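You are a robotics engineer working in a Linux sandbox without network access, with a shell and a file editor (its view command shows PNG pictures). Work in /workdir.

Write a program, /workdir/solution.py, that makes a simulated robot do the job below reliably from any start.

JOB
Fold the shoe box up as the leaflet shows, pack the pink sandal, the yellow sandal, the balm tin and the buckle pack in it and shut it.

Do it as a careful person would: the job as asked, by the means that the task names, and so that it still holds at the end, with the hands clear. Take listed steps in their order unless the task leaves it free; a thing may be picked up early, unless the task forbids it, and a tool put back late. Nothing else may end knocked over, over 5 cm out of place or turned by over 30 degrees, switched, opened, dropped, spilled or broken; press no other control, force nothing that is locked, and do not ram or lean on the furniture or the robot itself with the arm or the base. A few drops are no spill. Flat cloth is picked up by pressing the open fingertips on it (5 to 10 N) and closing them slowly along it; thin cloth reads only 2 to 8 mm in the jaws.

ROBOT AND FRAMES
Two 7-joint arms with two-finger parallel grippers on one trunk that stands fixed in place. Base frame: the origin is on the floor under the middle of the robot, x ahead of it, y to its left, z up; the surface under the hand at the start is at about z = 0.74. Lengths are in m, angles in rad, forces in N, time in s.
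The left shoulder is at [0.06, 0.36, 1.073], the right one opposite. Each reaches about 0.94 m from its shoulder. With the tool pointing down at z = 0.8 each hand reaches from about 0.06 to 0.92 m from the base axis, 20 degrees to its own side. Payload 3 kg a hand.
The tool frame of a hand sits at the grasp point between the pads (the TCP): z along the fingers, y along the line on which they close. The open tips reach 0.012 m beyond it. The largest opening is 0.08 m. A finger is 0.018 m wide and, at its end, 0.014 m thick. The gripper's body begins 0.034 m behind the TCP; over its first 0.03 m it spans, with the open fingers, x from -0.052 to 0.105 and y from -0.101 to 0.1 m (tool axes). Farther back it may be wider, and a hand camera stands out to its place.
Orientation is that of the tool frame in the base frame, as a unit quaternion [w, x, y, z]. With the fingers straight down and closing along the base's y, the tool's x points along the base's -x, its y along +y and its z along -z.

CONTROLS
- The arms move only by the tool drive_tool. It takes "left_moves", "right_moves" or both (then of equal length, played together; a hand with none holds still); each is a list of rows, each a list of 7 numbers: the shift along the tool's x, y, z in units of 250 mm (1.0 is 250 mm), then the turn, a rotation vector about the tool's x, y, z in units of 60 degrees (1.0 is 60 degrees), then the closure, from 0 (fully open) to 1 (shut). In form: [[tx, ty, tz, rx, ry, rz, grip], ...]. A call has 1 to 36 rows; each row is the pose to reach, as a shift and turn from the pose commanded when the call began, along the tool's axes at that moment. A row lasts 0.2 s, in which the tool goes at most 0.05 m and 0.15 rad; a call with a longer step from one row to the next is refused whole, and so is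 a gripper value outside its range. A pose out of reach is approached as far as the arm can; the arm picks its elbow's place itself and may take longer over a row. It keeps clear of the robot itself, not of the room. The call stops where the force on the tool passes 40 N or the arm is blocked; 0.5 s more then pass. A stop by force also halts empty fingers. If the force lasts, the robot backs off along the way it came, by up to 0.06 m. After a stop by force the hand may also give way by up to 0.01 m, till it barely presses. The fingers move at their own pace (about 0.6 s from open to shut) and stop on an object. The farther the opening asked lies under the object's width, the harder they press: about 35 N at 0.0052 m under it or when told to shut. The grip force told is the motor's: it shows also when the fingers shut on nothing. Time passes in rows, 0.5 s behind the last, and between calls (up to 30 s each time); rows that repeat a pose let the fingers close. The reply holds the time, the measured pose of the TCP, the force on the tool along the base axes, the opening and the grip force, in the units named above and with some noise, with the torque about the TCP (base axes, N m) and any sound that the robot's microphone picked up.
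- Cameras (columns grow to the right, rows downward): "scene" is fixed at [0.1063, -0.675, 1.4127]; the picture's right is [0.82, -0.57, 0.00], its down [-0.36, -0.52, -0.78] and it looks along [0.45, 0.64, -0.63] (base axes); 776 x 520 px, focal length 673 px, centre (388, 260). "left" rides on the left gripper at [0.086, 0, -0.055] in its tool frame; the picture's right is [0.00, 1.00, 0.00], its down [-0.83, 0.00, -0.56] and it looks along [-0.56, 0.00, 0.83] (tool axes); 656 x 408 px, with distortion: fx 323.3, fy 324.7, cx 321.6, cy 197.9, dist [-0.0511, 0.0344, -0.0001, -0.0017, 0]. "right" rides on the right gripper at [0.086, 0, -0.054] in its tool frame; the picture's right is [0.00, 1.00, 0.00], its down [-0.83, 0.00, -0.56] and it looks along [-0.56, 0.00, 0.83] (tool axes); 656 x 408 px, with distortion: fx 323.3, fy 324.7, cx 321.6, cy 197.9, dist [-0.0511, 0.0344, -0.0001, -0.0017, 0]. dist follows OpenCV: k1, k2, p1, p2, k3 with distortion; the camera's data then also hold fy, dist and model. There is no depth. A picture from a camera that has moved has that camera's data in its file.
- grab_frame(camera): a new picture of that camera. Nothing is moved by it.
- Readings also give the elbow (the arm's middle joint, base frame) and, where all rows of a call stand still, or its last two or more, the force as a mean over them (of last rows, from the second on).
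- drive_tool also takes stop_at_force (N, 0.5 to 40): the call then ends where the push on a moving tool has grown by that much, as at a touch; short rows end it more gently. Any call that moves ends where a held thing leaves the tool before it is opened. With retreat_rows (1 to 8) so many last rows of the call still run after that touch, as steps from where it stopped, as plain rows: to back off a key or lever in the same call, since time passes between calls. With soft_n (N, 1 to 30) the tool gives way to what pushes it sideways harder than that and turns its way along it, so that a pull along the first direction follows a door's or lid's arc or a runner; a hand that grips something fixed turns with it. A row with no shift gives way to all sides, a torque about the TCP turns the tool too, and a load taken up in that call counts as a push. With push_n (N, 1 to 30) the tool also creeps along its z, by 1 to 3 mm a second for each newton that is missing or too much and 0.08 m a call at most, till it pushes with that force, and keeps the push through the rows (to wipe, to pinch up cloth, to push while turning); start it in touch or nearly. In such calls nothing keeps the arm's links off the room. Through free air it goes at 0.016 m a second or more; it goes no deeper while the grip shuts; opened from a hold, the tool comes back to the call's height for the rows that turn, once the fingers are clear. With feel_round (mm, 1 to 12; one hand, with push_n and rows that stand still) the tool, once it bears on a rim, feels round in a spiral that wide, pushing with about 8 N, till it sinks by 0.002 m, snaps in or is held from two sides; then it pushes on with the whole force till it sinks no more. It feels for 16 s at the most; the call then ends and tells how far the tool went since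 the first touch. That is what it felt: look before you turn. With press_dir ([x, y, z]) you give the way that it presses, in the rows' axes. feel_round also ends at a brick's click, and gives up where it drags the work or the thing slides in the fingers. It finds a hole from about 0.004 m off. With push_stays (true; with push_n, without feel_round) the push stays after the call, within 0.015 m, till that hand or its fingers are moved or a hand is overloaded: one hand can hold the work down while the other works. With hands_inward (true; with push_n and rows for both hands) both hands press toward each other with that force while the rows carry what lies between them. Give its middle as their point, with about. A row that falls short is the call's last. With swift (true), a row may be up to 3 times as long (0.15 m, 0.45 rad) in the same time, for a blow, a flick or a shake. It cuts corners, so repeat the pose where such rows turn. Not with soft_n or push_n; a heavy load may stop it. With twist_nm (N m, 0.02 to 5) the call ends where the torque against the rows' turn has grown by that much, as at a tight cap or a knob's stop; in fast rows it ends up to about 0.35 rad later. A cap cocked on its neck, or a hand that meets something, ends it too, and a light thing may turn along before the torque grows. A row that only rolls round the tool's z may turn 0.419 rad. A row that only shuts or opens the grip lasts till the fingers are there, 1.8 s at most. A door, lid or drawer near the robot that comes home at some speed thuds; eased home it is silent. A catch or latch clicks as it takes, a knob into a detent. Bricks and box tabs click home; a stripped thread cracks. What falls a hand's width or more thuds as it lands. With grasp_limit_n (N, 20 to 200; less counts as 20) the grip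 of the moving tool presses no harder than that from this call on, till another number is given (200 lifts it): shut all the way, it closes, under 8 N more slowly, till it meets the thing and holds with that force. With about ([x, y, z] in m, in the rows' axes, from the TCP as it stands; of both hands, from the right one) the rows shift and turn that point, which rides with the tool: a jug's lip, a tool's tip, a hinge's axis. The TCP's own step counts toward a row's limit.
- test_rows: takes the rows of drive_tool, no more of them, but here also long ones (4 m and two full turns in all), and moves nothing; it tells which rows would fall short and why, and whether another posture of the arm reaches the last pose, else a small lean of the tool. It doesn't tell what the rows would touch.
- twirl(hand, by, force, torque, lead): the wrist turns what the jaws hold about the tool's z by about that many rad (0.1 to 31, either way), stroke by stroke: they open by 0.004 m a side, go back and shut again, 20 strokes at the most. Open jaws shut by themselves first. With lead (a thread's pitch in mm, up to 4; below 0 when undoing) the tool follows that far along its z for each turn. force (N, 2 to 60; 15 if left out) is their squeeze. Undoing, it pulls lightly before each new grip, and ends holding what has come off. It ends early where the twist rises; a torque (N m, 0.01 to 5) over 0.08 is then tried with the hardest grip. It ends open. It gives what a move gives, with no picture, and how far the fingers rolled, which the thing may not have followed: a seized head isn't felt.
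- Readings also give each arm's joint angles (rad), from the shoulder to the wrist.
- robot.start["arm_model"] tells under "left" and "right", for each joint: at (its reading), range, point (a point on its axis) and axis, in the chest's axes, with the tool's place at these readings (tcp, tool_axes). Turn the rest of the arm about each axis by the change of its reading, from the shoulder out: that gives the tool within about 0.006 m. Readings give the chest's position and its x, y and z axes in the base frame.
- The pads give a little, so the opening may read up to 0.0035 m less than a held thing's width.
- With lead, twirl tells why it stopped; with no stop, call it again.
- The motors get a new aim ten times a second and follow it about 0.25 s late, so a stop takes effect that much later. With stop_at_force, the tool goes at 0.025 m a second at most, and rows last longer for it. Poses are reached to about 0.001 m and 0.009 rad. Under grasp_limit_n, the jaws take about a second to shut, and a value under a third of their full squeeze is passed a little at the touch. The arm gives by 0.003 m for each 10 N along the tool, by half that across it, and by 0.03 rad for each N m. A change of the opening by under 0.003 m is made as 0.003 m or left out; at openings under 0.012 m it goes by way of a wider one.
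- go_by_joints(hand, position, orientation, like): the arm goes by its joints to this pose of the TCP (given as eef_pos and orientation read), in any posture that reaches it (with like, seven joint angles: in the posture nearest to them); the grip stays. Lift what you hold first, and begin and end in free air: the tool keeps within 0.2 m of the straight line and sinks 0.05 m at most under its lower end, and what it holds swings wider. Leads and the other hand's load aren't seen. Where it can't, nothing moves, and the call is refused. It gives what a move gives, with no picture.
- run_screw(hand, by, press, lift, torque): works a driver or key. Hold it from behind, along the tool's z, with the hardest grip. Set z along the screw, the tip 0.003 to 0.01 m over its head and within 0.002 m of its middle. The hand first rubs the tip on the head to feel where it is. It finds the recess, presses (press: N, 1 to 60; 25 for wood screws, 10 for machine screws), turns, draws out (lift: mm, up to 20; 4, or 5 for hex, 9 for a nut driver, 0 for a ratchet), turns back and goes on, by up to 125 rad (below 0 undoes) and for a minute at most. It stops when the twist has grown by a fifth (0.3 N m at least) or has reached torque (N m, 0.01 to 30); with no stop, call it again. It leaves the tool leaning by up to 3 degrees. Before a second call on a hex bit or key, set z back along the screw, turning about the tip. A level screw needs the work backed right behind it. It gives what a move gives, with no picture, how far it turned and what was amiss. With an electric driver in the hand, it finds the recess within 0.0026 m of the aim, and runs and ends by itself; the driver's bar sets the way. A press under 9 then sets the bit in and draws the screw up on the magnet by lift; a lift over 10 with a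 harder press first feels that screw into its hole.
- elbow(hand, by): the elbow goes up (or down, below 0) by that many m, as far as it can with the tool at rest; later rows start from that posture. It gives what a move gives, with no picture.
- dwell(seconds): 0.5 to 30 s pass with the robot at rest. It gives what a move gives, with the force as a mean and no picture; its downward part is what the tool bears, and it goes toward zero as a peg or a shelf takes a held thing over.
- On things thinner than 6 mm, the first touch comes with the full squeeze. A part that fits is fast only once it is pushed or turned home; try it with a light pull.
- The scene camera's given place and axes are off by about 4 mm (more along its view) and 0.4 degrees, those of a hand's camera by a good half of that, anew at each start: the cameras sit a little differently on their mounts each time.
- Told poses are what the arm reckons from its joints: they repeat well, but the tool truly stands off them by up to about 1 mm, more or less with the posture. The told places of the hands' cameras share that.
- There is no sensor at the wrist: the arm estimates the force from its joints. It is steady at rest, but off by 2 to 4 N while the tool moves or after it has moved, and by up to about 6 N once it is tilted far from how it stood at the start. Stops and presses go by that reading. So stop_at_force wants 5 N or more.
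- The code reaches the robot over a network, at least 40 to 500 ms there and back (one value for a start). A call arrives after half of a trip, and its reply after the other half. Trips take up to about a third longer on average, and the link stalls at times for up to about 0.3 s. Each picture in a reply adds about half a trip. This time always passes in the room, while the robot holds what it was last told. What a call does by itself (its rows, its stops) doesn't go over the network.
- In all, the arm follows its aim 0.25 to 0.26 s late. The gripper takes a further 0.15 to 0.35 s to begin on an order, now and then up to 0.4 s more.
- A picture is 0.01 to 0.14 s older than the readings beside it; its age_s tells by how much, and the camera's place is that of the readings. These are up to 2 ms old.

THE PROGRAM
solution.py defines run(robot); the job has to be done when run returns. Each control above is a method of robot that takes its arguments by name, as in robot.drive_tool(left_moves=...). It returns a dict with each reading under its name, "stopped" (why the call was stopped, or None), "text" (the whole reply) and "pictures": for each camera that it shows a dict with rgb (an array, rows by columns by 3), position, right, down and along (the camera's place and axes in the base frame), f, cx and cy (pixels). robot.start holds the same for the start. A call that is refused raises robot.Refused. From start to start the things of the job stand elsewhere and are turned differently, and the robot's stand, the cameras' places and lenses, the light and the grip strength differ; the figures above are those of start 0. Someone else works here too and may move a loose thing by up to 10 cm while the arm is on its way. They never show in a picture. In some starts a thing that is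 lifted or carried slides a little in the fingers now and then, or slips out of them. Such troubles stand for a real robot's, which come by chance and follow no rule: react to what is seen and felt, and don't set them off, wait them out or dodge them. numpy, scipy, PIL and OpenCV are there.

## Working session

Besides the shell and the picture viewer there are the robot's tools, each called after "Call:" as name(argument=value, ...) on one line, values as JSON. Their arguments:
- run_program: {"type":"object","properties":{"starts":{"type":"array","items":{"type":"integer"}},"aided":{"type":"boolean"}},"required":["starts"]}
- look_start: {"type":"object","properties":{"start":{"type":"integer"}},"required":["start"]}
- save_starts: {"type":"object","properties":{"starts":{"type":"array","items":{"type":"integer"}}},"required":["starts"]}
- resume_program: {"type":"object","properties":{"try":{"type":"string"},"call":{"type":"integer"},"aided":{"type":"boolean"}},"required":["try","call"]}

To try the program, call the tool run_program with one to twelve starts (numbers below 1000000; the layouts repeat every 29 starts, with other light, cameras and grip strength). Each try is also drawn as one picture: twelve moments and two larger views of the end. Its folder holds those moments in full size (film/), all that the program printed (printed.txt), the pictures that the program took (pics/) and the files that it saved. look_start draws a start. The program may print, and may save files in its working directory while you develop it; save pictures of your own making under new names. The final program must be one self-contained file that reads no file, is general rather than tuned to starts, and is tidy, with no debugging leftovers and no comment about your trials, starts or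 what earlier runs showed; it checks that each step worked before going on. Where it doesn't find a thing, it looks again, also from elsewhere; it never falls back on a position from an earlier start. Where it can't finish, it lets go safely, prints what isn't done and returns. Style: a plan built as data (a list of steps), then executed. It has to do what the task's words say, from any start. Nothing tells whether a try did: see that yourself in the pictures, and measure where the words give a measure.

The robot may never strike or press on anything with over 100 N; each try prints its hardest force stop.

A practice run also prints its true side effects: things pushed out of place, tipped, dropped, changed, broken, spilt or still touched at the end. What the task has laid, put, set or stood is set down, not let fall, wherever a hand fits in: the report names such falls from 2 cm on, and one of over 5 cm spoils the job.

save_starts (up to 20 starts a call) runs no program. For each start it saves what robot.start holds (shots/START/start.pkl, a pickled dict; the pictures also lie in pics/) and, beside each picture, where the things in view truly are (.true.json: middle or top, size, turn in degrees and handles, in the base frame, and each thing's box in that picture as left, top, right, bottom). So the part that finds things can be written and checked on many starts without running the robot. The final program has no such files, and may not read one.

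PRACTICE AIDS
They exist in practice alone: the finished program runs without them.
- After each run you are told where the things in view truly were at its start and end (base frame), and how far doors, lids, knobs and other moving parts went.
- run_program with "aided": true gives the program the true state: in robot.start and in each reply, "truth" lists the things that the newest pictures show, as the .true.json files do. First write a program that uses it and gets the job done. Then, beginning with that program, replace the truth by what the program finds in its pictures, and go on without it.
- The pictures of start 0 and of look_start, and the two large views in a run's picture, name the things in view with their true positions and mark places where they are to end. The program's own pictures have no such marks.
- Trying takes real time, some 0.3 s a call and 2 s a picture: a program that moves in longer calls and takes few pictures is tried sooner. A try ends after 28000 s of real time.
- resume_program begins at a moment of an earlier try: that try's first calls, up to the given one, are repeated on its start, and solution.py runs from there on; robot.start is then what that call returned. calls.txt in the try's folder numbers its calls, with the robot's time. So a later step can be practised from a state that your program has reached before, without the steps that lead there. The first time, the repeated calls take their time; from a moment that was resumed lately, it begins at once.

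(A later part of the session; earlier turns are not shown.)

```bash
cd /workdir && wc -l src/* && cat src/i_pack.py
```

```text
   89 src/a_head.py
  102 src/b_view.py
  235 src/c_box.py
  168 src/d_things.py
  206 src/e_arms.py
  182 src/f_job.py
  359 src/g_fold.py
  138 src/h_lid.py
  201 src/i_pack.py
   58 src/j_plan.py
   79 src/z_dev.py
 1817 total


# ---------------------------------------------------------------------------------------------------- moving the things

GRIP_HEIGHT = 20.0
FINGERS = [rectangle(-11, 11, 17, 60), rectangle(-11, 11, -60, -17)]
HAND_OUTLINE = vec((32, 100), (-32, 100), (32, -100), (-32, -100), (52, 0), (-105, 22), (-105, -22), (32, 50), (32, -50))
BOX_INSIDE = rectangle(-104, 104, -79, 72)


def hand_for(pose):
    return 'left' if pose[1] > 0 else 'right'


def in_box(job, pose):
    return overlap(placed(pose, rectangle(-1, 1, -1, 1)), [placed(job.box.pose, BOX_INSIDE)])


def grip_pose(x, y, yaw, gap):
    return Pose(vec(x, y, GRIP_HEIGHT), rz(yaw) @ DOWN, gap)


def headroom(job):
    """A chart of how far the hand's body would be from the leaflet and from a raised lid."""
    lid = ROOM.paint([polygon for polygon in job.box.polygons() if polygon[:, 2].max() > 58])
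    return np.minimum(job.table.room, ROOM.distance(lid) - ROOM.distance(~lid))


def room_for_hand(job, room, name, hand, x, y, yaw):
    """The least room that the hand has round it when it grips at (x, y) with this yaw; below zero if it can't."""
    if abs(wrap(yaw - WRIST_MIDDLE[hand])) > 125:
        return -100
    others = [SHAPES[other].footprint(pose) for other, pose in job.things.items() if other != name]
    walls = [placed(job.box.pose, PANELS['floor'].outline)] if job.locked else []
    crowded = any(overlap(placed((x, y, yaw), finger), others + walls) for finger in FINGERS)
    return ROOM.read(room, placed((x, y, yaw), HAND_OUTLINE)).min().clip(max=30) - 35 * crowded


def by_its_ends(name, twist):
    return name == 'buckle pack' and twist % 180 > 0


def locate(job, name):
    """Looks at a thing from close above; if it is not where it was, looks all over the table."""
    for search in (False, True, True):
        if search and job.find_things(job.survey_views(), [name]):
            continue
        pose = job.things[name]
        hand = hand_for(pose)
        job.arms.raise_elbow(hand)
        over = pose[:2] - SHOULDER[hand]
        over = SHOULDER[hand] + over * min(1, (REACH - 60) / np.linalg.norm(over))
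        job.arms.travel({hand: Pose(vec(min(over[0], job.table.leaflet_x - 20), over[1], 200), DOWN)}, job.safe_height())
        pose = spot(name, [job.view(hand)], Chart.around(pose, 190, 2))
        if pose is not None:
            job.things[name] = pose
            return hand
    raise Trouble(f'the {name} is not found')


def pick(job, name, hand):
    """Takes hold of a thing that has just been located; returns its yaw less the hand's."""
    shape, arms, room = SHAPES[name], job.arms, headroom(job)
    for _ in range(4):
        x, y, yaw = job.things[name]
        spacing = {'balm tin': 15, 'buckle pack': 90}.get(name, 180)
        twist = max(range(0, 360, spacing), key=lambda twist: room_for_hand(job, room, name, hand, x, y, yaw - twist)
                    - 0.05 * abs(wrap(yaw - twist - WRIST_MIDDLE[hand] / 2)) - 20 * by_its_ends(name, twist))
        arms.travel({hand: grip_pose(x, y, yaw - twist, WIDE).at_height(120)})
        pose = spot(name, [job.view(hand)], Chart.around((x, y), 190, 2), leniency=0.1)
        check(pose is not None, f'the {name} is no longer under the hand')
        job.things[name] = pose = vec(*pose[:2], yaw + wrap(pose[2] - yaw, 360 if spacing == 180 else 180) * (spacing > 15))
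        if np.hypot(*(pose[:2] - (x, y))) < 12 and abs(pose[2] - yaw) < 15:
            break
    width = shape.size[twist % 180 == 0]
    grip = grip_pose(*placed(pose, (0, -2 if spacing == 180 else 0)), pose[2] - twist, min(WIDE, width + 20))
    arms.drive({hand: [grip.shifted(z=50), grip.shifted(z=shape.size[2] - 4)]}, step=20)
    arms.attempt({hand: [grip]}, step=4, stop_at_force=8)
    check(arms.aim[hand].place[2] < GRIP_HEIGHT + 3, f'a finger has met something beside the {name}')
    check(width - 20 < arms.jaws(hand, 0, grasp_limit_n=GENTLE_GRIP) < width + 4, f'the {name} is not in the jaws')
    job.carried = hand, arms.aim[hand]
    return twist


def set_down(job, name, hand, goal, height):
    """Carries the thing level, at this height, to over the goal, lowers it till it stands and lets go."""
    arms = job.arms

    def carry(path, **options):
        failure = arms.attempt({hand: path}, **options)
        if 'left the tool' in (failure or '') or arms.measured(hand).gap < 12:
            job.carried = None
            raise Trouble(f'the {name} has slipped out of the jaws')
        return failure

    failure = carry(level_way(hand, arms.aim[hand], goal, height), step=25)
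    check(not failure, failure)
    carry([arms.aim[hand].at_height(goal.place[2] - 1.5)], step=4, stop_at_force=7)
    check(arms.aim[hand].place[2] < goal.place[2] + 12, f'the {name} has met something on its way down')
    job.carried = None
    arms.jaws(hand, arms.measured(hand).gap + 5.5)
    arms.drive({hand: [arms.aim[hand].at_height(110)]}, grasp_limit_n=FULL_GRIP)
    arms.settle([hand])


def swept_zone(job):
    """The parts of the table that the box and the hands pass over in sliding and folding."""
    outline = cv2.convexHull(np.float32(np.vstack([panel.outline for panel in PANELS.values()]) * 1.04))[:, 0]
    way = slide_path(job.box.pose, job.work_pose)
    return work_zone(job.work_pose) + [placed(pose, polygon) for pose in way for polygon in (outline, rectangle(-40, 40, -395, 255))]


def parking_place(job, name, hand, twist):
    """The nearest pose of a thing that is out of the way and leaves room for the hand, now and when it comes back."""
    shape, pose, room = SHAPES[name], job.things[name], headroom(job)
    others = [SHAPES[other].footprint(other_pose) for other, other_pose in job.things.items() if other != name]
    free = np.minimum(job.table.inland - 22, ROOM.distance(ROOM.paint(swept_zone(job) + others)) - 12)
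    rim = np.vstack([np.linspace(a, b, 5) for a, b in zip(shape.footprint(ORIGIN), np.roll(shape.footprint(ORIGIN), 1, 0))])
    places = [(x, y) for x in range(260, 800, 12) for y in np.sign(SHOULDER[hand][1]) * np.arange(100, 480, 12)
              if 260 < np.hypot(*((x, y) - SHOULDER[hand])) < REACH - 40]
    candidates = [vec(*place, yaw + twist) for place in places for yaw in (pose[2] - twist, 0, 1.5 * WRIST_MIDDLE[hand])]

    def can_grip(goal, twist):
        return room_for_hand(job, room, name, hand, *goal[:2], goal[2] - twist) > 10

    for goal in sorted(candidates, key=lambda goal: np.hypot(*(goal - pose)[:2]) + 0.3 * abs(wrap(goal[2] - pose[2]))):
        if ROOM.read(free, placed(goal, rim)).min() > 0 and can_grip(goal, twist):
            if not by_its_ends(name, twist) or can_grip(goal, 0) or can_grip(goal, 180):
                return goal
    raise Trouble(f'there is no free place for the {name}')


def set_aside(job, name, hand, twist):
    goal = parking_place(job, name, hand, twist)
    set_down(job, name, hand, grip_pose(*goal[:2], goal[2] - twist, 0), job.carry_height())
    job.things[name] = goal


def clear_the_way(job):
    """Sets aside each thing that lies where the blank or the hands have to go."""
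    for name in SHAPES:
        if name in job.things and overlap(SHAPES[name].footprint(job.things[name]), swept_zone(job)):
            hand = locate(job, name)
            set_aside(job, name, hand, pick(job, name, hand))
            locate(job, name)


def take_for_packing(job, name):
    """Picks a thing up by its narrow side; if the hand only gets at its ends, moves it to a better place first."""
    for _ in range(3):
        hand = locate(job, name)
        check(not in_box(job, job.things[name]), f'the {name} is over the box, but not seen lying in it')
        twist = pick(job, name, hand)
        if not by_its_ends(name, twist):
            return hand
        set_aside(job, name, hand, twist)
    raise Trouble(f'the {name} cannot be taken by its narrow side')


def lies_in_box(job, name):
    """Looks into the box for a thing."""
    job.travel(right=job.lookout('right'))
    job.travel(left=Pose(vec(-25, 0, job.safe_height()), DOWN))
    pose = spot(name, [job.view('left')], Chart.around(job.box.pose, 190, 2), leniency=0.2)
    return pose is not None and in_box(job, pose)


def put_in_box(job, name, u, v):
    """Puts a thing in the box at (u, v), the jaws closing along u."""
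    job.look_from_lookout('left')
    hand = take_for_packing(job, name)
    if hand == 'right':
        job.travel(left=job.lookout('left').shifted(y=110))
    goal = Pose(vec(u, v, GRIP_HEIGHT + 2 * HALF_CARD), ACROSS[hand], 0).within(job.box.pose)
    set_down(job, name, hand, goal, job.carry_height() if hand == 'right' else 105)


def pack(job, name, u, v):
    """Packs a thing, unless an earlier attempt has left it in the box."""
    if name not in job.handled or not lies_in_box(job, name):
        job.handled.add(name)
        put_in_box(job, name, u, v)
        check(lies_in_box(job, name), f'the {name} is not seen in the box')
    PEEK(job, 'left', 'over ' + name, ())
    del job.things[name]


def part_sandals(job):
    """Opens the jaws between the sandals to make room for the small things; in two goes, as the box may slide along."""
    between = Pose(vec(0, -5, TIP + 6), ACROSS['left'], 0)
    for width in (40, 52):
        job.look_from_lookout('left')
        job.travel(left=between.at_height(100))
        job.go('left', [between.shifted(z=20), between], step=20)
        for _ in range(3):
            gaps = np.arange(job.arms.measured('left').gap + 4, width, 4)
            if not job.attempt('left', [between.opened(gap) for gap in (*gaps, *[width] * 4)]):
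                break
        check(job.arms.measured('left').gap > width - 3, 'the sandals do not give way')
        job.go('left', [between.opened(25)] * 3 + [between.opened(25).at_height(110)])
        PEEK(job, 'left', 'parted', ())
```

```bash
cd /workdir && cat tmp/seg.sh; grep -n "\[2[0-4] @" runs/090_start49/notes.txt | cut -c1-200 | head -20; grep -n "" runs/090_start49/log.txt | awk -F: '$1>0' | sed -n '1p'; ls runs/090_start49
```

```text
#!/bin/bash
# seg.sh RUN from to : log lines of calls from..to
awk -v a=$2 -v b=$3 '/^[0-9]+ /{n=$1} n>=a && n<=b && !/^#    !/ && !/ pic /' /workdir/runs/$1*/log.txt | cut -c1-${4:-170}
1:# 0 @0 0s find the blank and the things
calls.txt
film
film.png
log.txt
notes.txt
pics
printed.txt
shots.pkl
solution.py
states.pkl
```

```bash
cd /workdir && cat src/e_arms.py src/f_job.py src/j_plan.py
```

```text
# ---------------------------------------------------------------------------------------------------- the arms

DOWN = np.diag([-1.0, 1.0, -1.0])                           # fingers down, closing along v, camera toward the robot
ACROSS = {'left': rz(-90) @ DOWN, 'right': rz(90) @ DOWN}   # fingers down, closing along u, camera on its own side
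WIDE = 80.0             # the jaws' largest opening
TIP = 12.0              # from the grasp point to the finger's end
FINGER = 14.0           # a finger's thickness
HALF_FINGER = 9.0       # half a finger's width
GENTLE_GRIP, FULL_GRIP = 20, 200     # N
WRIST = 210.0           # from the grasp point back to the wrist
WRIST_OFFSET = 88.0     # from the wrist to the forearm's end
FOLDED_ARM = 216.0      # the least distance from the shoulder to the forearm's end
SHOULDER_HEIGHT = 333.0
ORIGIN = vec(0, 0, 0)
ELBOW_OUT = [-1.87, 0.55, 2.01, 2.25, -0.53, 1.2, 0.41]     # joint angles of either arm
ELBOW_UP = [0.0, -0.21, 0.0, 2.28, 0.0, 1.07, 0.0]


@dataclass(frozen=True)
class Pose:
    """A hand's grasp point, its turn and its opening."""
    place: np.ndarray
    turn: np.ndarray
    gap: float = WIDE

    @classmethod
    def with_point(cls, point, at, turn, gap):
        """The pose that puts a point of the hand (tool axes) at a place."""
        return cls(at - turn @ point, turn, gap)

    def shifted(self, x=0, y=0, z=0):
        return replace(self, place=self.place + (x, y, z))

    def at_height(self, z):
        return self.shifted(z=z - self.place[2])

    def opened(self, gap):
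        return replace(self, gap=gap)

    def within(self, frame):
        """This pose, given in the frame (x, y, yaw), as a pose in the room."""
        return Pose(placed(frame, self.place), rz(frame[2]) @ self.turn, self.gap)

    def turn_to(self, other):
        return Rotation.from_matrix(self.turn.T @ other.turn).as_rotvec(degrees=True)

    def toward(self, other, share):
        return Pose(self.place + share * (other.place - self.place), self.turn @ turn_about(self.turn_to(other), share),
                    self.gap + share * (other.gap - self.gap))


def uncramped(hand, pose):
    """The pose, leaned outward about the grasp point if the wrist would come closer to the shoulder than it can."""
    wrist = pose.place - WRIST * pose.turn[:, 2] - vec(*SHOULDER[hand], SHOULDER_HEIGHT)
    distance = np.hypot(*wrist[:2])
    lacking = WRIST_OFFSET + np.sqrt(max(FOLDED_ARM ** 2 - wrist[2] ** 2, 0)) - distance
    return replace(pose, turn=turn_about(np.cross(Z, wrist) / distance, np.degrees(max(lacking, 0) / WRIST)) @ pose.turn)


def closure(gap):
    return float(np.clip(1 - gap / WIDE, 0, 1))


class Arms:
    """Drives the hands along lists of poses and keeps the last readings."""

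    def __init__(self, robot):
        self.robot, self.reply, self.heard = robot, robot.start, ''
        self.aim = {hand: self.measured(hand) for hand in HANDS}

    def measured(self, hand):
        w, x, y, z = self.reply[f'{hand}_orientation']
        return Pose(np.array(self.reply[f'{hand}_eef_pos']) * 1000 - TABLE_HEIGHT * Z,
                    Rotation.from_quat([x, y, z, w]).as_matrix(), self.reply[f'{hand}_finger_gap'] * 1000)

    def force(self, hand):
        return np.array(self.reply[f'{hand}_force'])

    def call(self, control, **arguments):
        try:
            self.reply = getattr(self.robot, control)(**arguments)
        except self.robot.Refused as refusal:
            raise Trouble(f'the robot refused a move: {refusal}') from refusal
        self.heard += ''.join(line for line in self.reply['text'].splitlines() if line.startswith('heard'))

    def wait(self, seconds):
        self.call('dwell', seconds=seconds)

    def rows_of(self, paths, step):
        """Cuts the paths, which are played together, into steps that fit in a row."""
        rows, last = [], {hand: self.aim[hand] for hand in paths}
        for k in range(max(map(len, paths.values()))):
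            goal = {hand: path[min(k, len(path) - 1)] for hand, path in paths.items()}
            count = 1 + int(max(max(np.linalg.norm(goal[hand].place - last[hand].place) / step,
                                    np.linalg.norm(last[hand].turn_to(goal[hand])) / 7.5) for hand in paths) - 1e-6)
            rows += [{hand: last[hand].toward(goal[hand], (i + 1) / count) for hand in paths} for i in range(count)]
            last = goal
        return rows

    def attempt(self, paths, step=40, **options):
        """Drives along the paths; returns why the arms fell short of their end, or None."""
        rows = self.rows_of(paths, step)
        rows = self.rows_of({hand: [uncramped(hand, row[hand]) for row in rows] for hand in paths}, step)
        for first in range(0, len(rows), 36):
            batch = rows[first:first + 36]
            moves = {f'{hand}_moves': [[*map(float, self.aim[hand].turn.T @ (row[hand].place - self.aim[hand].place) / 250),
                                        *map(float, self.aim[hand].turn_to(row[hand]) / 60), closure(row[hand].gap)]
                                       for row in batch] for hand in paths}
            self.call('drive_tool', **moves, **options)
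            failure = self.reply['stopped'] or ('a pose is out of reach' if 'out of reach' in self.reply['text'] else None)
            for hand in paths:
                self.aim[hand] = batch[-1][hand]
                if failure:
                    self.aim[hand] = self.measured(hand).opened(self.aim[hand].gap)
                elif 'push_n' in options:
                    self.aim[hand] = replace(self.aim[hand], place=self.measured(hand).place)
            if failure:
                return failure
        return None

    def drive(self, paths, step=40, **options):
        failure = self.attempt(paths, step, **options)
        if failure:
            raise Trouble(failure)

    def jaws(self, hand, gap, **options):
        """Opens or shuts a hand where it stands; returns the opening reached."""
        self.call('drive_tool', **{f'{hand}_moves': [[0.0] * 6 + [closure(gap)]]}, **options)
        self.aim[hand] = self.aim[hand].opened(gap)
        return self.measured(hand).gap

    def settle(self, hands):
        """In free air a hand stands where it is told to, which shows how far a press has shifted its aim."""
        for hand in hands:
            aim, measured = self.aim[hand], self.measured(hand)
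            if np.linalg.norm(aim.place - measured.place) > 1.2:
                self.aim[hand] = replace(self.aim[hand], place=measured.place)
            if np.linalg.norm(aim.turn_to(measured)) > 0.7:
                self.aim[hand] = replace(self.aim[hand], turn=measured.turn)

    def lift(self, hands, height):
        low = [hand for hand in hands if self.aim[hand].place[2] < height - 5]
        if low:
            self.attempt({hand: [self.aim[hand].at_height(height)] for hand in low})
            self.settle(low)

    def travel(self, goals, height=110):
        """Takes hands to their goals through free air, at no less than this height."""
        self.lift(goals, height)
        paths = {}
        for hand, goal in goals.items():
            over = goal.at_height(max(goal.place[2], height))
            halfway = self.aim[hand].toward(over, 0.5)
            if np.linalg.norm(self.aim[hand].turn_to(over)) > 120:
                halfway = replace(halfway, turn=rz((wrist_yaw(hand, self.aim[hand]) + wrist_yaw(hand, over)) / 2) @ DOWN)
            paths[hand] = [halfway, over, goal]
        self.drive(paths)
        self.settle(goals)

    def elbow_aside(self, hand):
        """How far the elbow stands outward of the upright plane through the shoulder and the wrist."""
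        pose, shoulder = self.measured(hand), vec(*SHOULDER[hand], 0)
        outward = np.cross(Z, pose.place - WRIST * pose.turn[:, 2] - shoulder) * np.sign(shoulder[1])
        return (np.array(self.reply[f'{hand}_elbow']) * 1000 - shoulder) @ outward / np.linalg.norm(outward)

    def raise_elbow(self, hand):
        """An upright elbow, on an upper arm that is not wound round, lets the hand work close to its own shoulder."""
        if abs(self.elbow_aside(hand)) > 130 or abs(self.reply[f'{hand}_joint angles'][2]) > 1.7:
            self.take_posture(hand, ELBOW_UP)

    def spread_elbow(self, hand):
        """An elbow turned outward leaves room for the other arm."""
        if not 90 < self.elbow_aside(hand) < 270 or self.reply[f'{hand}_joint angles'][1] < 0:
            self.take_posture(hand, ELBOW_OUT)

    def take_posture(self, hand, joints):
        """Takes the hand up and to its own side, with the arm in the posture nearest to these joint angles."""
        home = Pose(vec(540, SHOULDER[hand][1], 340), DOWN)
        for shift in (0, 20, -20):
            with suppress(Trouble):
                self.travel({hand: home.shifted(x=shift)}, 300)
            with suppress(Trouble):
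                self.call('go_by_joints', hand=hand, position=((home.place + TABLE_HEIGHT * Z) / 1000).tolist(),
                          orientation=[0.0, 0.0, 1.0, 0.0], like=joints)
                self.aim[hand] = self.measured(hand).opened(self.aim[hand].gap)
                return
        raise Trouble(f'the {hand} arm finds no way to its posture')


WRIST_MIDDLE = {'left': -60, 'right': 60}


def wrist_yaw(hand, pose):
    """The hand's turn about the vertical from DOWN, counted the way that its wrist can turn."""
    yaw = np.degrees(np.arctan2(-pose.turn[0, 1], pose.turn[1, 1]))
    return WRIST_MIDDLE[hand] + wrap(yaw - WRIST_MIDDLE[hand])


def level_way(hand, start, goal, height):
    """The way of a hand that carries a thing at this height, without tipping it, to just over the goal."""
    start, over = start.at_height(height), goal.at_height(height)
    turn = wrist_yaw(hand, goal) - wrist_yaw(hand, start)
    way = [replace(start.toward(over, share), turn=rz(share * turn) @ start.turn, gap=0) for share in (0, 0.5, 1)]
    return way + [way[-1].at_height(goal.place[2] + 34)]


# ---------------------------------------------------------------------------------------------------- the job's state

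LOOKOUT = {'left': Pose(vec(0, 160, 150), ACROSS['left']), 'right': Pose(vec(0, -280, 150), ACROSS['right'])}
SURVEY_ROUNDS = [[(410, 260, 390, 25), (500, 300, 340, 0)], [(450, 150, 420, 15), (560, 380, 380, 10)],
                 [(380, 380, 340, 20), (660, 240, 350, 0)]]


def check(condition, complaint):
    if not condition:
        raise Trouble(complaint)


@dataclass(frozen=True)
class Hold:
    """How one hand keeps the blank in place while the other folds: by pressing on it or by gripping its front wall."""
    hand: str
    pose: Pose
    grips: bool = False
    crowded: bool = False   # the folding arm, too, has to turn its elbow out of the way


ON_FLOOR = Hold('right', Pose(vec(0, -48, 18), rx(16) @ ACROSS['right'], 70))
BETWEEN_SIDES = Hold('right', Pose(vec(0, -62, 18), rx(20) @ DOWN, 0))
ON_LID = Hold('right', Pose(vec(0, -195, 18), rx(8) @ ACROSS['right'], 70))
ON_LID_ROOT = Hold('left', Pose(vec(0, -149, 18.4), rx(-20) @ ACROSS['left'], 70))
ON_INNER_WALL = Hold('left', Pose(vec(0, 167, 18), rx(-14) @ ACROSS['left'], 70))
BY_FRONT_WALL = Hold('left', Pose(vec(0, 78, 30), DOWN, 40), grips=True)


class Job:
    """The robot and all that it knows of the scene."""

    def __init__(self, robot):
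        self.robot, self.arms = robot, Arms(robot)
        self.cameras = {hand: Camera(np.zeros(6)) for hand in HANDS}
        self.box = self.table = self.work_pose = None
        self.things = {}        # the pose of each thing that lies on the table
        self.handled = set()    # the things that a hand has gone for in order to pack them
        self.locked = set()     # the creases that the tabs hold fast
        self.carried = None     # the hand that holds a thing, and the pose in which it took it
        self.holding = None     # the hold last taken on the blank
        self.surveys = 0
        self.outcomes = [{}]    # what the creases worked on since the last look may have come to

    def view(self, hand):
        return View(self.cameras[hand], self.robot.grab_frame(camera=hand)['pictures'][hand])

    def angle(self, name):
        return self.box.angles[name]

    def safe_height(self):
        """The height at which the fingers pass over the whole box."""
        return max(110, self.box.top() + 40) if self.box else 300

    def carry_height(self):
        """The height at which a thing in the jaws passes over the whole box."""
        return max(65, self.box.top() + 55)

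    def attempt(self, hand, path, **options):
        return self.arms.attempt({hand: [pose.within(self.box.pose) for pose in path]}, **options)

    def go(self, hand, path, **options):
        """Drives a hand along poses given in the box frame."""
        self.arms.drive({hand: [pose.within(self.box.pose) for pose in path]}, **options)

    def work(self, hand, path, **options):
        """As go, for strokes against the holding hand; a jolt stops both hands, and both then take up their work again."""
        if self.arms.force(self.holding.hand)[2] < 10:
            self.press()
        for _ in range(2):
            if not self.attempt(hand, path, **options):
                return
            self.press()
            reached = seen_from(self.box.pose, self.arms.aim[hand].place)
            path = path[np.argmin([np.linalg.norm(pose.place - reached) for pose in path]):]
        self.go(hand, path, **options)

    def go_both(self, left, right, **options):
        self.arms.drive({hand: [pose.within(self.box.pose) for pose in path] for hand, path in zip(HANDS, (left, right))}, **options)

    def travel(self, **goals):
        height = self.safe_height()
        self.arms.travel({hand: goal.within(self.box.pose) for hand, goal in goals.items()}, height)

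    def lookout(self, hand):
        return LOOKOUT[hand].at_height(max(LOOKOUT[hand].place[2], self.safe_height()))

    def survey_views(self):
        """Pictures of the whole table from high up, from other places at each call."""
        views = []
        for x, y, z, lean in SURVEY_ROUNDS[self.surveys % len(SURVEY_ROUNDS)]:
            self.arms.travel({hand: Pose(vec(x, side * y, z), ry(lean) @ DOWN) for hand, side in zip(HANDS, (1, -1))}, 340)
            views += [self.view(hand) for hand in HANDS]
        self.surveys += 1
        return views

    def find_things(self, views, names):
        """Notes where the views show the named things; returns the names of those not seen."""
        poses = {name: spot(name, views, ROOM) for name in names}
        self.things |= {name: pose for name, pose in poses.items() if pose is not None}
        return [name for name, pose in poses.items() if pose is None]

    def expect(self, *outcomes):
        """Each outcome gives likely angles of the creases about to be worked on; the next look decides among them."""
        self.outcomes = outcomes

    def look(self, hands):
        """Brings the box's pose and angles up to date."""
        views = [self.view(hand) for hand in hands]
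        fits = [track_box(views, Box(self.box.pose, self.box.angles | outcome), list(outcome), self.locked, self.table.leaflet_x)
                for outcome in self.outcomes]
        box, met, mismatch = min(fits, key=lambda fit: fit[2] - 1e-4 * len(fit[1]))
        check(len(met) > 40 and mismatch < 0.2, 'the box is not seen as it should be')
        self.box, self.outcomes = box, [{}]
        return views

    def look_from_lookout(self, hand):
        self.travel(**{hand: self.lookout(hand)})
        return self.look([hand])

    def hold(self, hold):
        """Sends the other hand to its lookout, looks, and takes hold of the blank."""
        worker, = set(HANDS) - {hold.hand}
        self.arms.spread_elbow(hold.hand)
        (self.arms.spread_elbow if hold.crowded else self.arms.raise_elbow)(worker)
        self.travel(**{worker: self.lookout(worker), hold.hand: hold.pose.at_height(self.safe_height())})
        self.look([worker])
        self.holding = hold
        if hold.grips:
            self.go(hold.hand, [hold.pose.shifted(z=50), hold.pose, hold.pose.opened(0)])
            check(5 < self.arms.measured(hold.hand).gap < 14, 'the front wall is not in the jaws')
        else:
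            self.go(hold.hand, [hold.pose.shifted(z=z) for z in (72, 17, 4, 1, 0, -1, -2, -3, -4)])
            self.press()

    def press(self):
        hand = self.holding.hand
        if not self.holding.grips:
            self.arms.drive({hand: [self.arms.aim[hand]] * 6}, push_n=22, push_stays=True)

    def let_go(self, hold):
        if hold.grips:
            self.go(hold.hand, [hold.pose.opened(30)] * 3)
        self.arms.lift([hold.hand], 110)

    def withdraw(self):
        """Puts back what is carried, opens the jaws and takes both hands straight up and aside."""
        arms = self.arms
        if self.carried:
            (hand, taken), self.carried = self.carried, None
            arms.attempt({hand: level_way(hand, arms.aim[hand], taken, self.carry_height())}, step=25)
            arms.attempt({hand: [arms.aim[hand].at_height(taken.place[2] - 1.5)]}, stop_at_force=7)
        for hand in HANDS:
            gap = arms.measured(hand).gap
            if gap > 2 and arms.aim[hand].gap < gap - 2:
                arms.jaws(hand, min(WIDE, gap + 12), grasp_limit_n=FULL_GRIP)
        for hand in 2 * sorted(HANDS, key=lambda hand: -arms.aim[hand].place[2]):
            arms.lift([hand], self.safe_height())
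        for hand in HANDS:
            arms.raise_elbow(hand)
        if self.box:
            self.travel(**{hand: self.lookout(hand) for hand in HANDS})


# ---------------------------------------------------------------------------------------------------- getting ready

def survey(job):
    """Finds the blank, the things and the free part of the table, and calibrates the hand cameras on the blank."""
    views = job.survey_views()
    job.box = find_blank(views)
    check(job.box, 'the blank is not in sight')
    job.arms.travel({hand: LOOKOUT[hand].at_height(190).within(job.box.pose) for hand in HANDS}, 190)
    close = [job.view(hand) for hand in HANDS]
    job.box, _ = fit_edges(views + close, job.box, cameras=list(job.cameras.values()))
    check(all(len(fit_edges([view], job.box)[1]) > 150 for view in close), 'the blank has moved between the pictures')
    missing = [name for name in job.find_things(views, SHAPES) if name not in job.things]
    check(not missing, f'not found: {", ".join(missing)}')
    footprints = [SHAPES[name].footprint(pose) for name, pose in job.things.items()]
    job.table = Table(views, job.box.polygons() + footprints)
    job.work_pose = job.table.work_pose(footprints, cramped_y=52)


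# ---------------------------------------------------------------------------------------------------- the plan

PLAN = [
    ('find the blank and the things', survey),
    ('make room for folding', clear_the_way),
    ('square the blank up', square_up),
    ('prise up the near side', prise, 'near side'),
    ('prise up the far side', prise, 'far side'),
    ('stand the far side up', crease_side, 'far side'),
    ('stand the near side up', crease_side, 'near side'),
    ('fold the far front ear in', fold_ear, 'far front ear'),
    ('fold the near front ear in', fold_ear, 'near front ear'),
    ('fold the near back ear in', fold_ear, 'near back ear'),
    ('fold the far back ear in', fold_ear, 'far back ear'),
    ('stand the front wall up', raise_front),
    ('roll the inner wall in till its tabs click', close_front),
    ('make room for the right arm', shift_for_wings),
    ('prise up the near wing', prise, 'near wing'),
    ('fold the near wing', crease_wing, 'near wing'),
    ('prise up the far wing', prise, 'far wing'),
    ('fold the far wing', crease_wing, 'far wing'),
    ('prise up the flap', prise, 'flap'),
    ('fold the flap', crease_flap),
    ('raise the back wall and the lid', raise_lid),
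    ('pack the pink sandal', pack, 'pink sandal', 48, -5),
    ('pack the yellow sandal', pack, 'yellow sandal', -48, -3),
    ('make room between the sandals', part_sandals),
    ('pack the balm tin', pack, 'balm tin', 0, -25),
    ('pack the buckle pack', pack, 'buckle pack', 0, 31),
    ('shut the lid', shut_lid),
]
TRIES = 6


def carry_out(job, title, action, *arguments):
    """Runs a step, again after each trouble; tells whether it worked in the end."""
    for _ in range(TRIES):
        try:
            action(job, *arguments)
            return True
        except (Trouble, ValueError, cv2.error) as trouble:
            print(f'{title}: {trouble}')
        try:
            job.withdraw()
        except Trouble as trouble:
            print(f'taking the hands away: {trouble}')
    return False


def run(robot):
    job = Job(robot)
    for number, step in enumerate(PLAN):
        if not carry_out(job, *step):
            print('Not done: ' + '; '.join(title for title, *_ in PLAN[number:]))
            return
    print('The box is folded, packed and shut.')
```

```bash
cd /workdir && grep -n "^# 2[0-4] " runs/090_start49/log.txt; tmp/seg.sh 090_start49 515 556 220; cat runs/090_start49/printed.txt | tail -20
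```

```text
567:# 20 @490 959s raise the back wall and the lid
587:# 21 @507 1007s pack the pink sandal
612:# 22 @529 1050s pack the yellow sandal
636:# 23 @548 1087s make room between the sandals
659:# 24 @564 1118s pack the balm tin
515 1025s pick:1548 | l [-93. 298.9 121. ] F[-0.7 0.2 0.4] g79.8 | r [-0.7 -305.4 136.2] F[1.2 0.5 1. ] g70.1 | q[0.2 -0.1 -0.3 2.9 -0.1 0.4 -1.5] [1. 0.2 -0.9 2.5 1.2 0.9 -2.4]
517 1027s pick:1556 | l [-96.7 293.6 55.7] F[-0. 0.4 -0.5] g67.8 | r [-0.9 -305.4 136.2] F[1.3 -0.4 0.1] g70.1 | q[0.2 0.1 -0.2 2.9 0.2 0.1 -1.7] [1. 0.2 -0.9 2.5 1.2 0.9 -2.4]
518 1029s pick:1557 | l [-96.5 293.4 20.9] F[-0.9 0.6 0.3] g67.8 | r [-0.8 -305.4 136.2] F[1.2 -0.1 0.3] g70.1 | q[0.1 0.3 -0. 2.8 0.3 0. -1.8] [1. 0.2 -0.9 2.5 1.2 0.9 -2.4]
519 1032s pick:1559 | l [-96.5 293.4 21. ] F[-0.9 0.6 0.3] g38.7 | r [-0.7 -305.4 136.2] F[1.3 0. 0.4] g70.1 | q[0.1 0.3 -0. 2.8 0.3 0. -1.8] [1. 0.2 -0.9 2.5 1.2 0.9 -2.4]
520 1036s set_down:1575 | l [47.3 -4.9 56.2] F[-0.6 0.4 -1.4] g37.9 | r [-0.7 -305.3 136.2] F[1. -0.3 0.8] g70.1 | q[0.6 0.5 -0.1 2.1 0.1 0.5 -1.1] [1. 0.2 -0.9 2.5 1.2 0.9 -2.4]
521 1039s set_down:1577 | l [47.2 -5.3 23.6] F[0.4 0.6 0.1] g37.9 | r [-0.8 -305.4 136.2] F[0.9 -0.4 0.8] g70.1 | q[0.6 0.6 -0.1 2.1 0.1 0.4 -1.1] [1. 0.2 -0.9 2.5 1.2 0.9 -2.4]
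522 1040s set_down:1580 | l [47.2 -5.3 23.6] F[0.3 0.5 0.1] g43.8 | r [-0.8 -305.4 136.2] F[0.9 -0.4 0.8] g70.1 | q[0.6 0.6 -0.1 2.1 0.1 0.4 -1.1] [1. 0.2 -0.9 2.5 1.2 0.9 -2.4]
523 1042s set_down:1581 | l [47.5 -4.2 109.9] F[-0.7 0.4 -1. ] g43.8 | r [-0.8 -305.3 136.2] F[0.6 0. 1.5] g70.1 | q[0.6 0.4 -0.1 2.2 0. 0.6 -1.1] [1. 0.2 -0.9 2.5 1.2 0.9 -2.4]
524 1043s lies_in_box:1641 | l [47.3 -4.4 109.9] F[-1.2 1.2 -1.3] g43.8 | r [-1.3 -306. 217.8] F[0.3 -0.5 -0.2] g70.1 | q[0.6 0.4 -0.1 2.2 0. 0.6 -1.1] [1. -0.2 -0.9 2.6 0.8 0.8 -2.1]
525 1045s lies_in_box:1641 | l [47.3 -4.4 109.9] F[-0.8 1.9 -0.9] g43.8 | r [0.6 -280.1 216.5] F[-0.1 0.7 1.1] g80.0 | q[0.6 0.4 -0.1 2.2 0. 0.6 -1.1] [0.8 -0.1 -0.5 2.5 -0.1 0.7 -1.2]
526 1047s lies_in_box:1642 | l [47.2 -3.5 217.5] F[-0.4 -0.2 -1.7] g43.8 | r [0.6 -280. 216.4] F[0.2 1.5 0.8] g80.0 | q[0.6 0.2 -0.1 2.1 0. 0.8 -1. ] [0.8 -0.1 -0.5 2.5 -0.1 0.7 -1.2]
527 1050s lies_in_box:1642 | l [-24.5 -0.2 217.3] F[0.4 0.3 -1.1] g79.8 | r [0.5 -280. 216.5] F[0.3 0.4 1.2] g80.0 | q[0.7 0. -0.1 2.4 0. 0.8 0.6] [0.8 -0.1 -0.5 2.5 -0.1 0.7 -1.2]
#    529 peek85 over pink sandal pink[47.1 -4.2]
# 22 @529 1050s pack the yellow sandal
530 1054s put_in_box:1649 | l [0.2 159.1 216.7] F[-0.2 0.1 -0.5] g79.8 | r [0.5 -280. 216.5] F[-0. 1.1 0.9] g80.0 | q[0.6 -0.1 -0.3 2.5 -0. 0.7 -1.3] [0.8 -0.1 -0.5 2.5 -0.1 0.7 -1.2]
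#    531 look86 d[-0.  -0.4] 0.0 err [-0.5 -1.3] 0.2
532 1057s locate:1532 | l [0.2 159.6 216.7] F[-1.8 0.5 -0.8] g79.8 | r [133. -407. 199.6] F[1.8 0.7 2.3] g80.0 | q[0.6 -0.1 -0.3 2.5 -0. 0.7 -1.3] [0.7 0.3 -0.7 2.2 0.2 0.8 -0.1]
534 1059s pick:1548 | l [0.3 159.7 216.6] F[-1.1 0.3 0. ] g79.8 | r [133.8 -406.3 119.5] F[1.1 0.9 0.6] g80.0 | q[0.6 -0.1 -0.3 2.5 -0. 0.7 -1.3] [0.6 0.4 -0.6 2.2 0.4 0.6 -0.3]
536 1061s pick:1556 | l [0.2 159.7 216.6] F[-1.3 0.2 -1.2] g79.8 | r [134. -403.8 54.7] F[0.6 0.1 1.6] g68.0 | q[0.6 -0.1 -0.3 2.5 -0. 0.7 -1.3] [0.5 0.6 -0.4 2.1 0.5 0.5 -0.3]
537 1064s pick:1557 | l [0.3 159.7 216.6] F[-0.6 -0.3 -0.9] g79.8 | r [133.8 -404. 18.8] F[0.4 0.4 1.5] g68.0 | q[0.6 -0.1 -0.3 2.5 -0. 0.7 -1.3] [0.5 0.7 -0.4 2.1 0.6 0.5 -0.4]
538 1066s pick:1559 | l [0.3 159.7 216.6] F[-0.6 -0.1 -1. ] g79.8 | r [133.9 -403.6 18.9] F[0.5 1.3 1. ] g36.5 | q[0.6 -0.1 -0.3 2.5 -0. 0.7 -1.3] [0.5 0.7 -0.4 2.1 0.6 0.5 -0.4]
539 1068s put_in_box:1652 | l [0.6 269.3 216.8] F[-0.1 -0.1 -0.6] g79.8 | r [134. -403.4 19.1] F[1.1 0.8 0.2] g35.8 | q[0.5 -0.2 -0.5 2.6 -0.1 0.7 -1.4] [0.5 0.7 -0.4 2.1 0.6 0.5 -0.4]
540 1075s set_down:1575 | l [0.5 269.4 216.8] F[-0.5 -0.3 0.3] g79.8 | r [-47.1 -2.8 56.5] F[2. 0.1 0.9] g33.9 | q[0.5 -0.2 -0.5 2.6 -0.1 0.7 -1.4] [1. 0.5 -0.2 2.1 0.2 0.5 -0.9]
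541 1078s set_down:1577 | l [0.6 269.5 216.8] F[-0.6 -0.3 0.3] g79.8 | r [-46.8 -2.6 22.4] F[1.8 0.9 2. ] g33.9 | q[0.5 -0.2 -0.5 2.6 -0.1 0.7 -1.4] [1. 0.6 -0.2 2.1 0.2 0.4 -0.9]
542 1079s set_down:1580 | l [0.6 269.4 216.8] F[-0.5 -0.3 0.3] g79.8 | r [-48. -2.1 22.4] F[0.7 0.9 2.1] g39.0 | q[0.5 -0.2 -0.5 2.6 -0.1 0.7 -1.4] [1. 0.6 -0.2 2.1 0.2 0.4 -0.9]
543 1080s set_down:1581 | l [0.7 269.5 216.7] F[-0.8 0.1 0.5] g79.8 | r [-47.2 -2. 109.7] F[1. 1.2 0. ] g39.0 | q[0.5 -0.2 -0.5 2.6 -0.1 0.7 -1.4] [1. 0.4 -0.2 2.1 0.1 0.6 -0.8]
544 1082s lies_in_box:1641 | l [0.8 269.5 216.7] F[-0.2 -0. -0.6] g79.8 | r [-47. -2.5 217.6] F[0.5 0.7 -0.5] g39.0 | q[0.5 -0.2 -0.5 2.6 -0.1 0.7 -1.4] [1. 0.2 -0.2 2.1 0.1 0.8 -0.8]
545 1084s lies_in_box:1641 | l [0.6 269.2 216.9] F[-0.3 0.2 -0.8] g79.8 | r [0.1 -279.2 217.4] F[0.8 1.5 0.7] g80.0 | q[0.5 -0.2 -0.5 2.6 -0.1 0.7 -1.4] [0.7 -0.1 -0.4 2.5 -0.1 0.7 -1.2]
   ! heard: thud
546 1087s lies_in_box:1642 | l [-24.1 -0.6 217.2] F[-0. 1.1 -0.7] g79.8 | r [-0.1 -279.2 217.6] F[1.7 1.7 1.8] g80.0 | q[0.7 0. -0.1 2.4 0. 0.8 0.6] [0.7 -0.1 -0.4 2.5 -0.1 0.7 -1.2]
#    548 peek90 over yellow sandal pink[48.1 -3.3] yell[ 18.4 -69.4]
# 23 @548 1087s make room between the sandals
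549 1091s part_sandals:1671 | l [1. 159.2 217.1] F[-1.6 -0.4 0.2] g79.8 | r [-0.1 -279.1 217.6] F[1.7 1.3 1.5] g80.0 | q[0.5 -0.1 -0.2 2.5 -0. 0.7 -1.3] [0.7 -0.1 -0.4 2.5 -0.1 0.7 -1.2]
#    550 look91 d[-4.  -0.5] -0.9 err [-0.5 -0.8] 0.3
551 1094s part_sandals:1672 | l [0.2 -4.7 100.8] F[-0.2 0.6 -0.4] g0.0 | r [8.1 -278.5 217.7] F[0.7 1.2 2.2] g80.0 | q[0.7 0.3 -0.1 2.3 0.1 0.5 -1.1] [0.7 -0.1 -0.4 2.5 -0.1 0.7 -1.2]
552 1096s part_sandals:1673 | l [-0.2 -5.4 17.7] F[0.2 1.1 -0.7] g0.0 | r [8.1 -278.3 217.7] F[2.3 0.8 2. ] g80.0 | q[0.7 0.5 -0.1 2.3 0.1 0.3 -1.1] [0.7 -0.1 -0.4 2.5 -0.1 0.7 -1.2]
553 1099s part_sandals:1676 | l [-0.3 -5.2 17.7] F[-0.4 1.2 0.3] g31.8 | r [8.3 -278.4 217.6] F[1.5 0.1 0.7] g80.0 | q[0.7 0.5 -0.1 2.3 0.1 0.3 -1.1] [0.7 -0.1 -0.4 2.5 -0.1 0.7 -1.2]
   ! stopped in row 8 (left hand): the force on the tool passed its limit at 40 N (the readings are from after the stop); the commanded pose is now the measured one
554 1101s part_sandals:1676 | l [-0.5 -5.1 17.8] F[-0.7 0.9 0. ] g40.0 | r [8.2 -278.4 217.6] F[1.3 0.1 1.2] g80.0 | q[0.7 0.5 -0.1 2.3 0.1 0.3 -1.1] [0.7 -0.1 -0.4 2.5 -0.1 0.7 -1.2]
555 1103s part_sandals:1679 | l [0. -4.2 110.2] F[-0.4 1.4 0.9] g25.0 | r [8.3 -278.4 217.5] F[1.4 0. 1.7] g80.0 | q[0.7 0.3 -0.1 2.3 0.1 0.5 -1. ] [0.7 -0.1 -0.4 2.5 -0.1 0.7 -1.2]
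#    556 peek92 parted pink[51.2 -4.2] yell[ 19.4 -69.4]
solution.py:117: RuntimeWarning: overflow encountered in multiply
  return cv2.distanceTransform((mask == 0).astype(np.uint8), cv2.DIST_L2, 5) * self.cell
FAILED in step 24, 7 troubles, 1460s real
```

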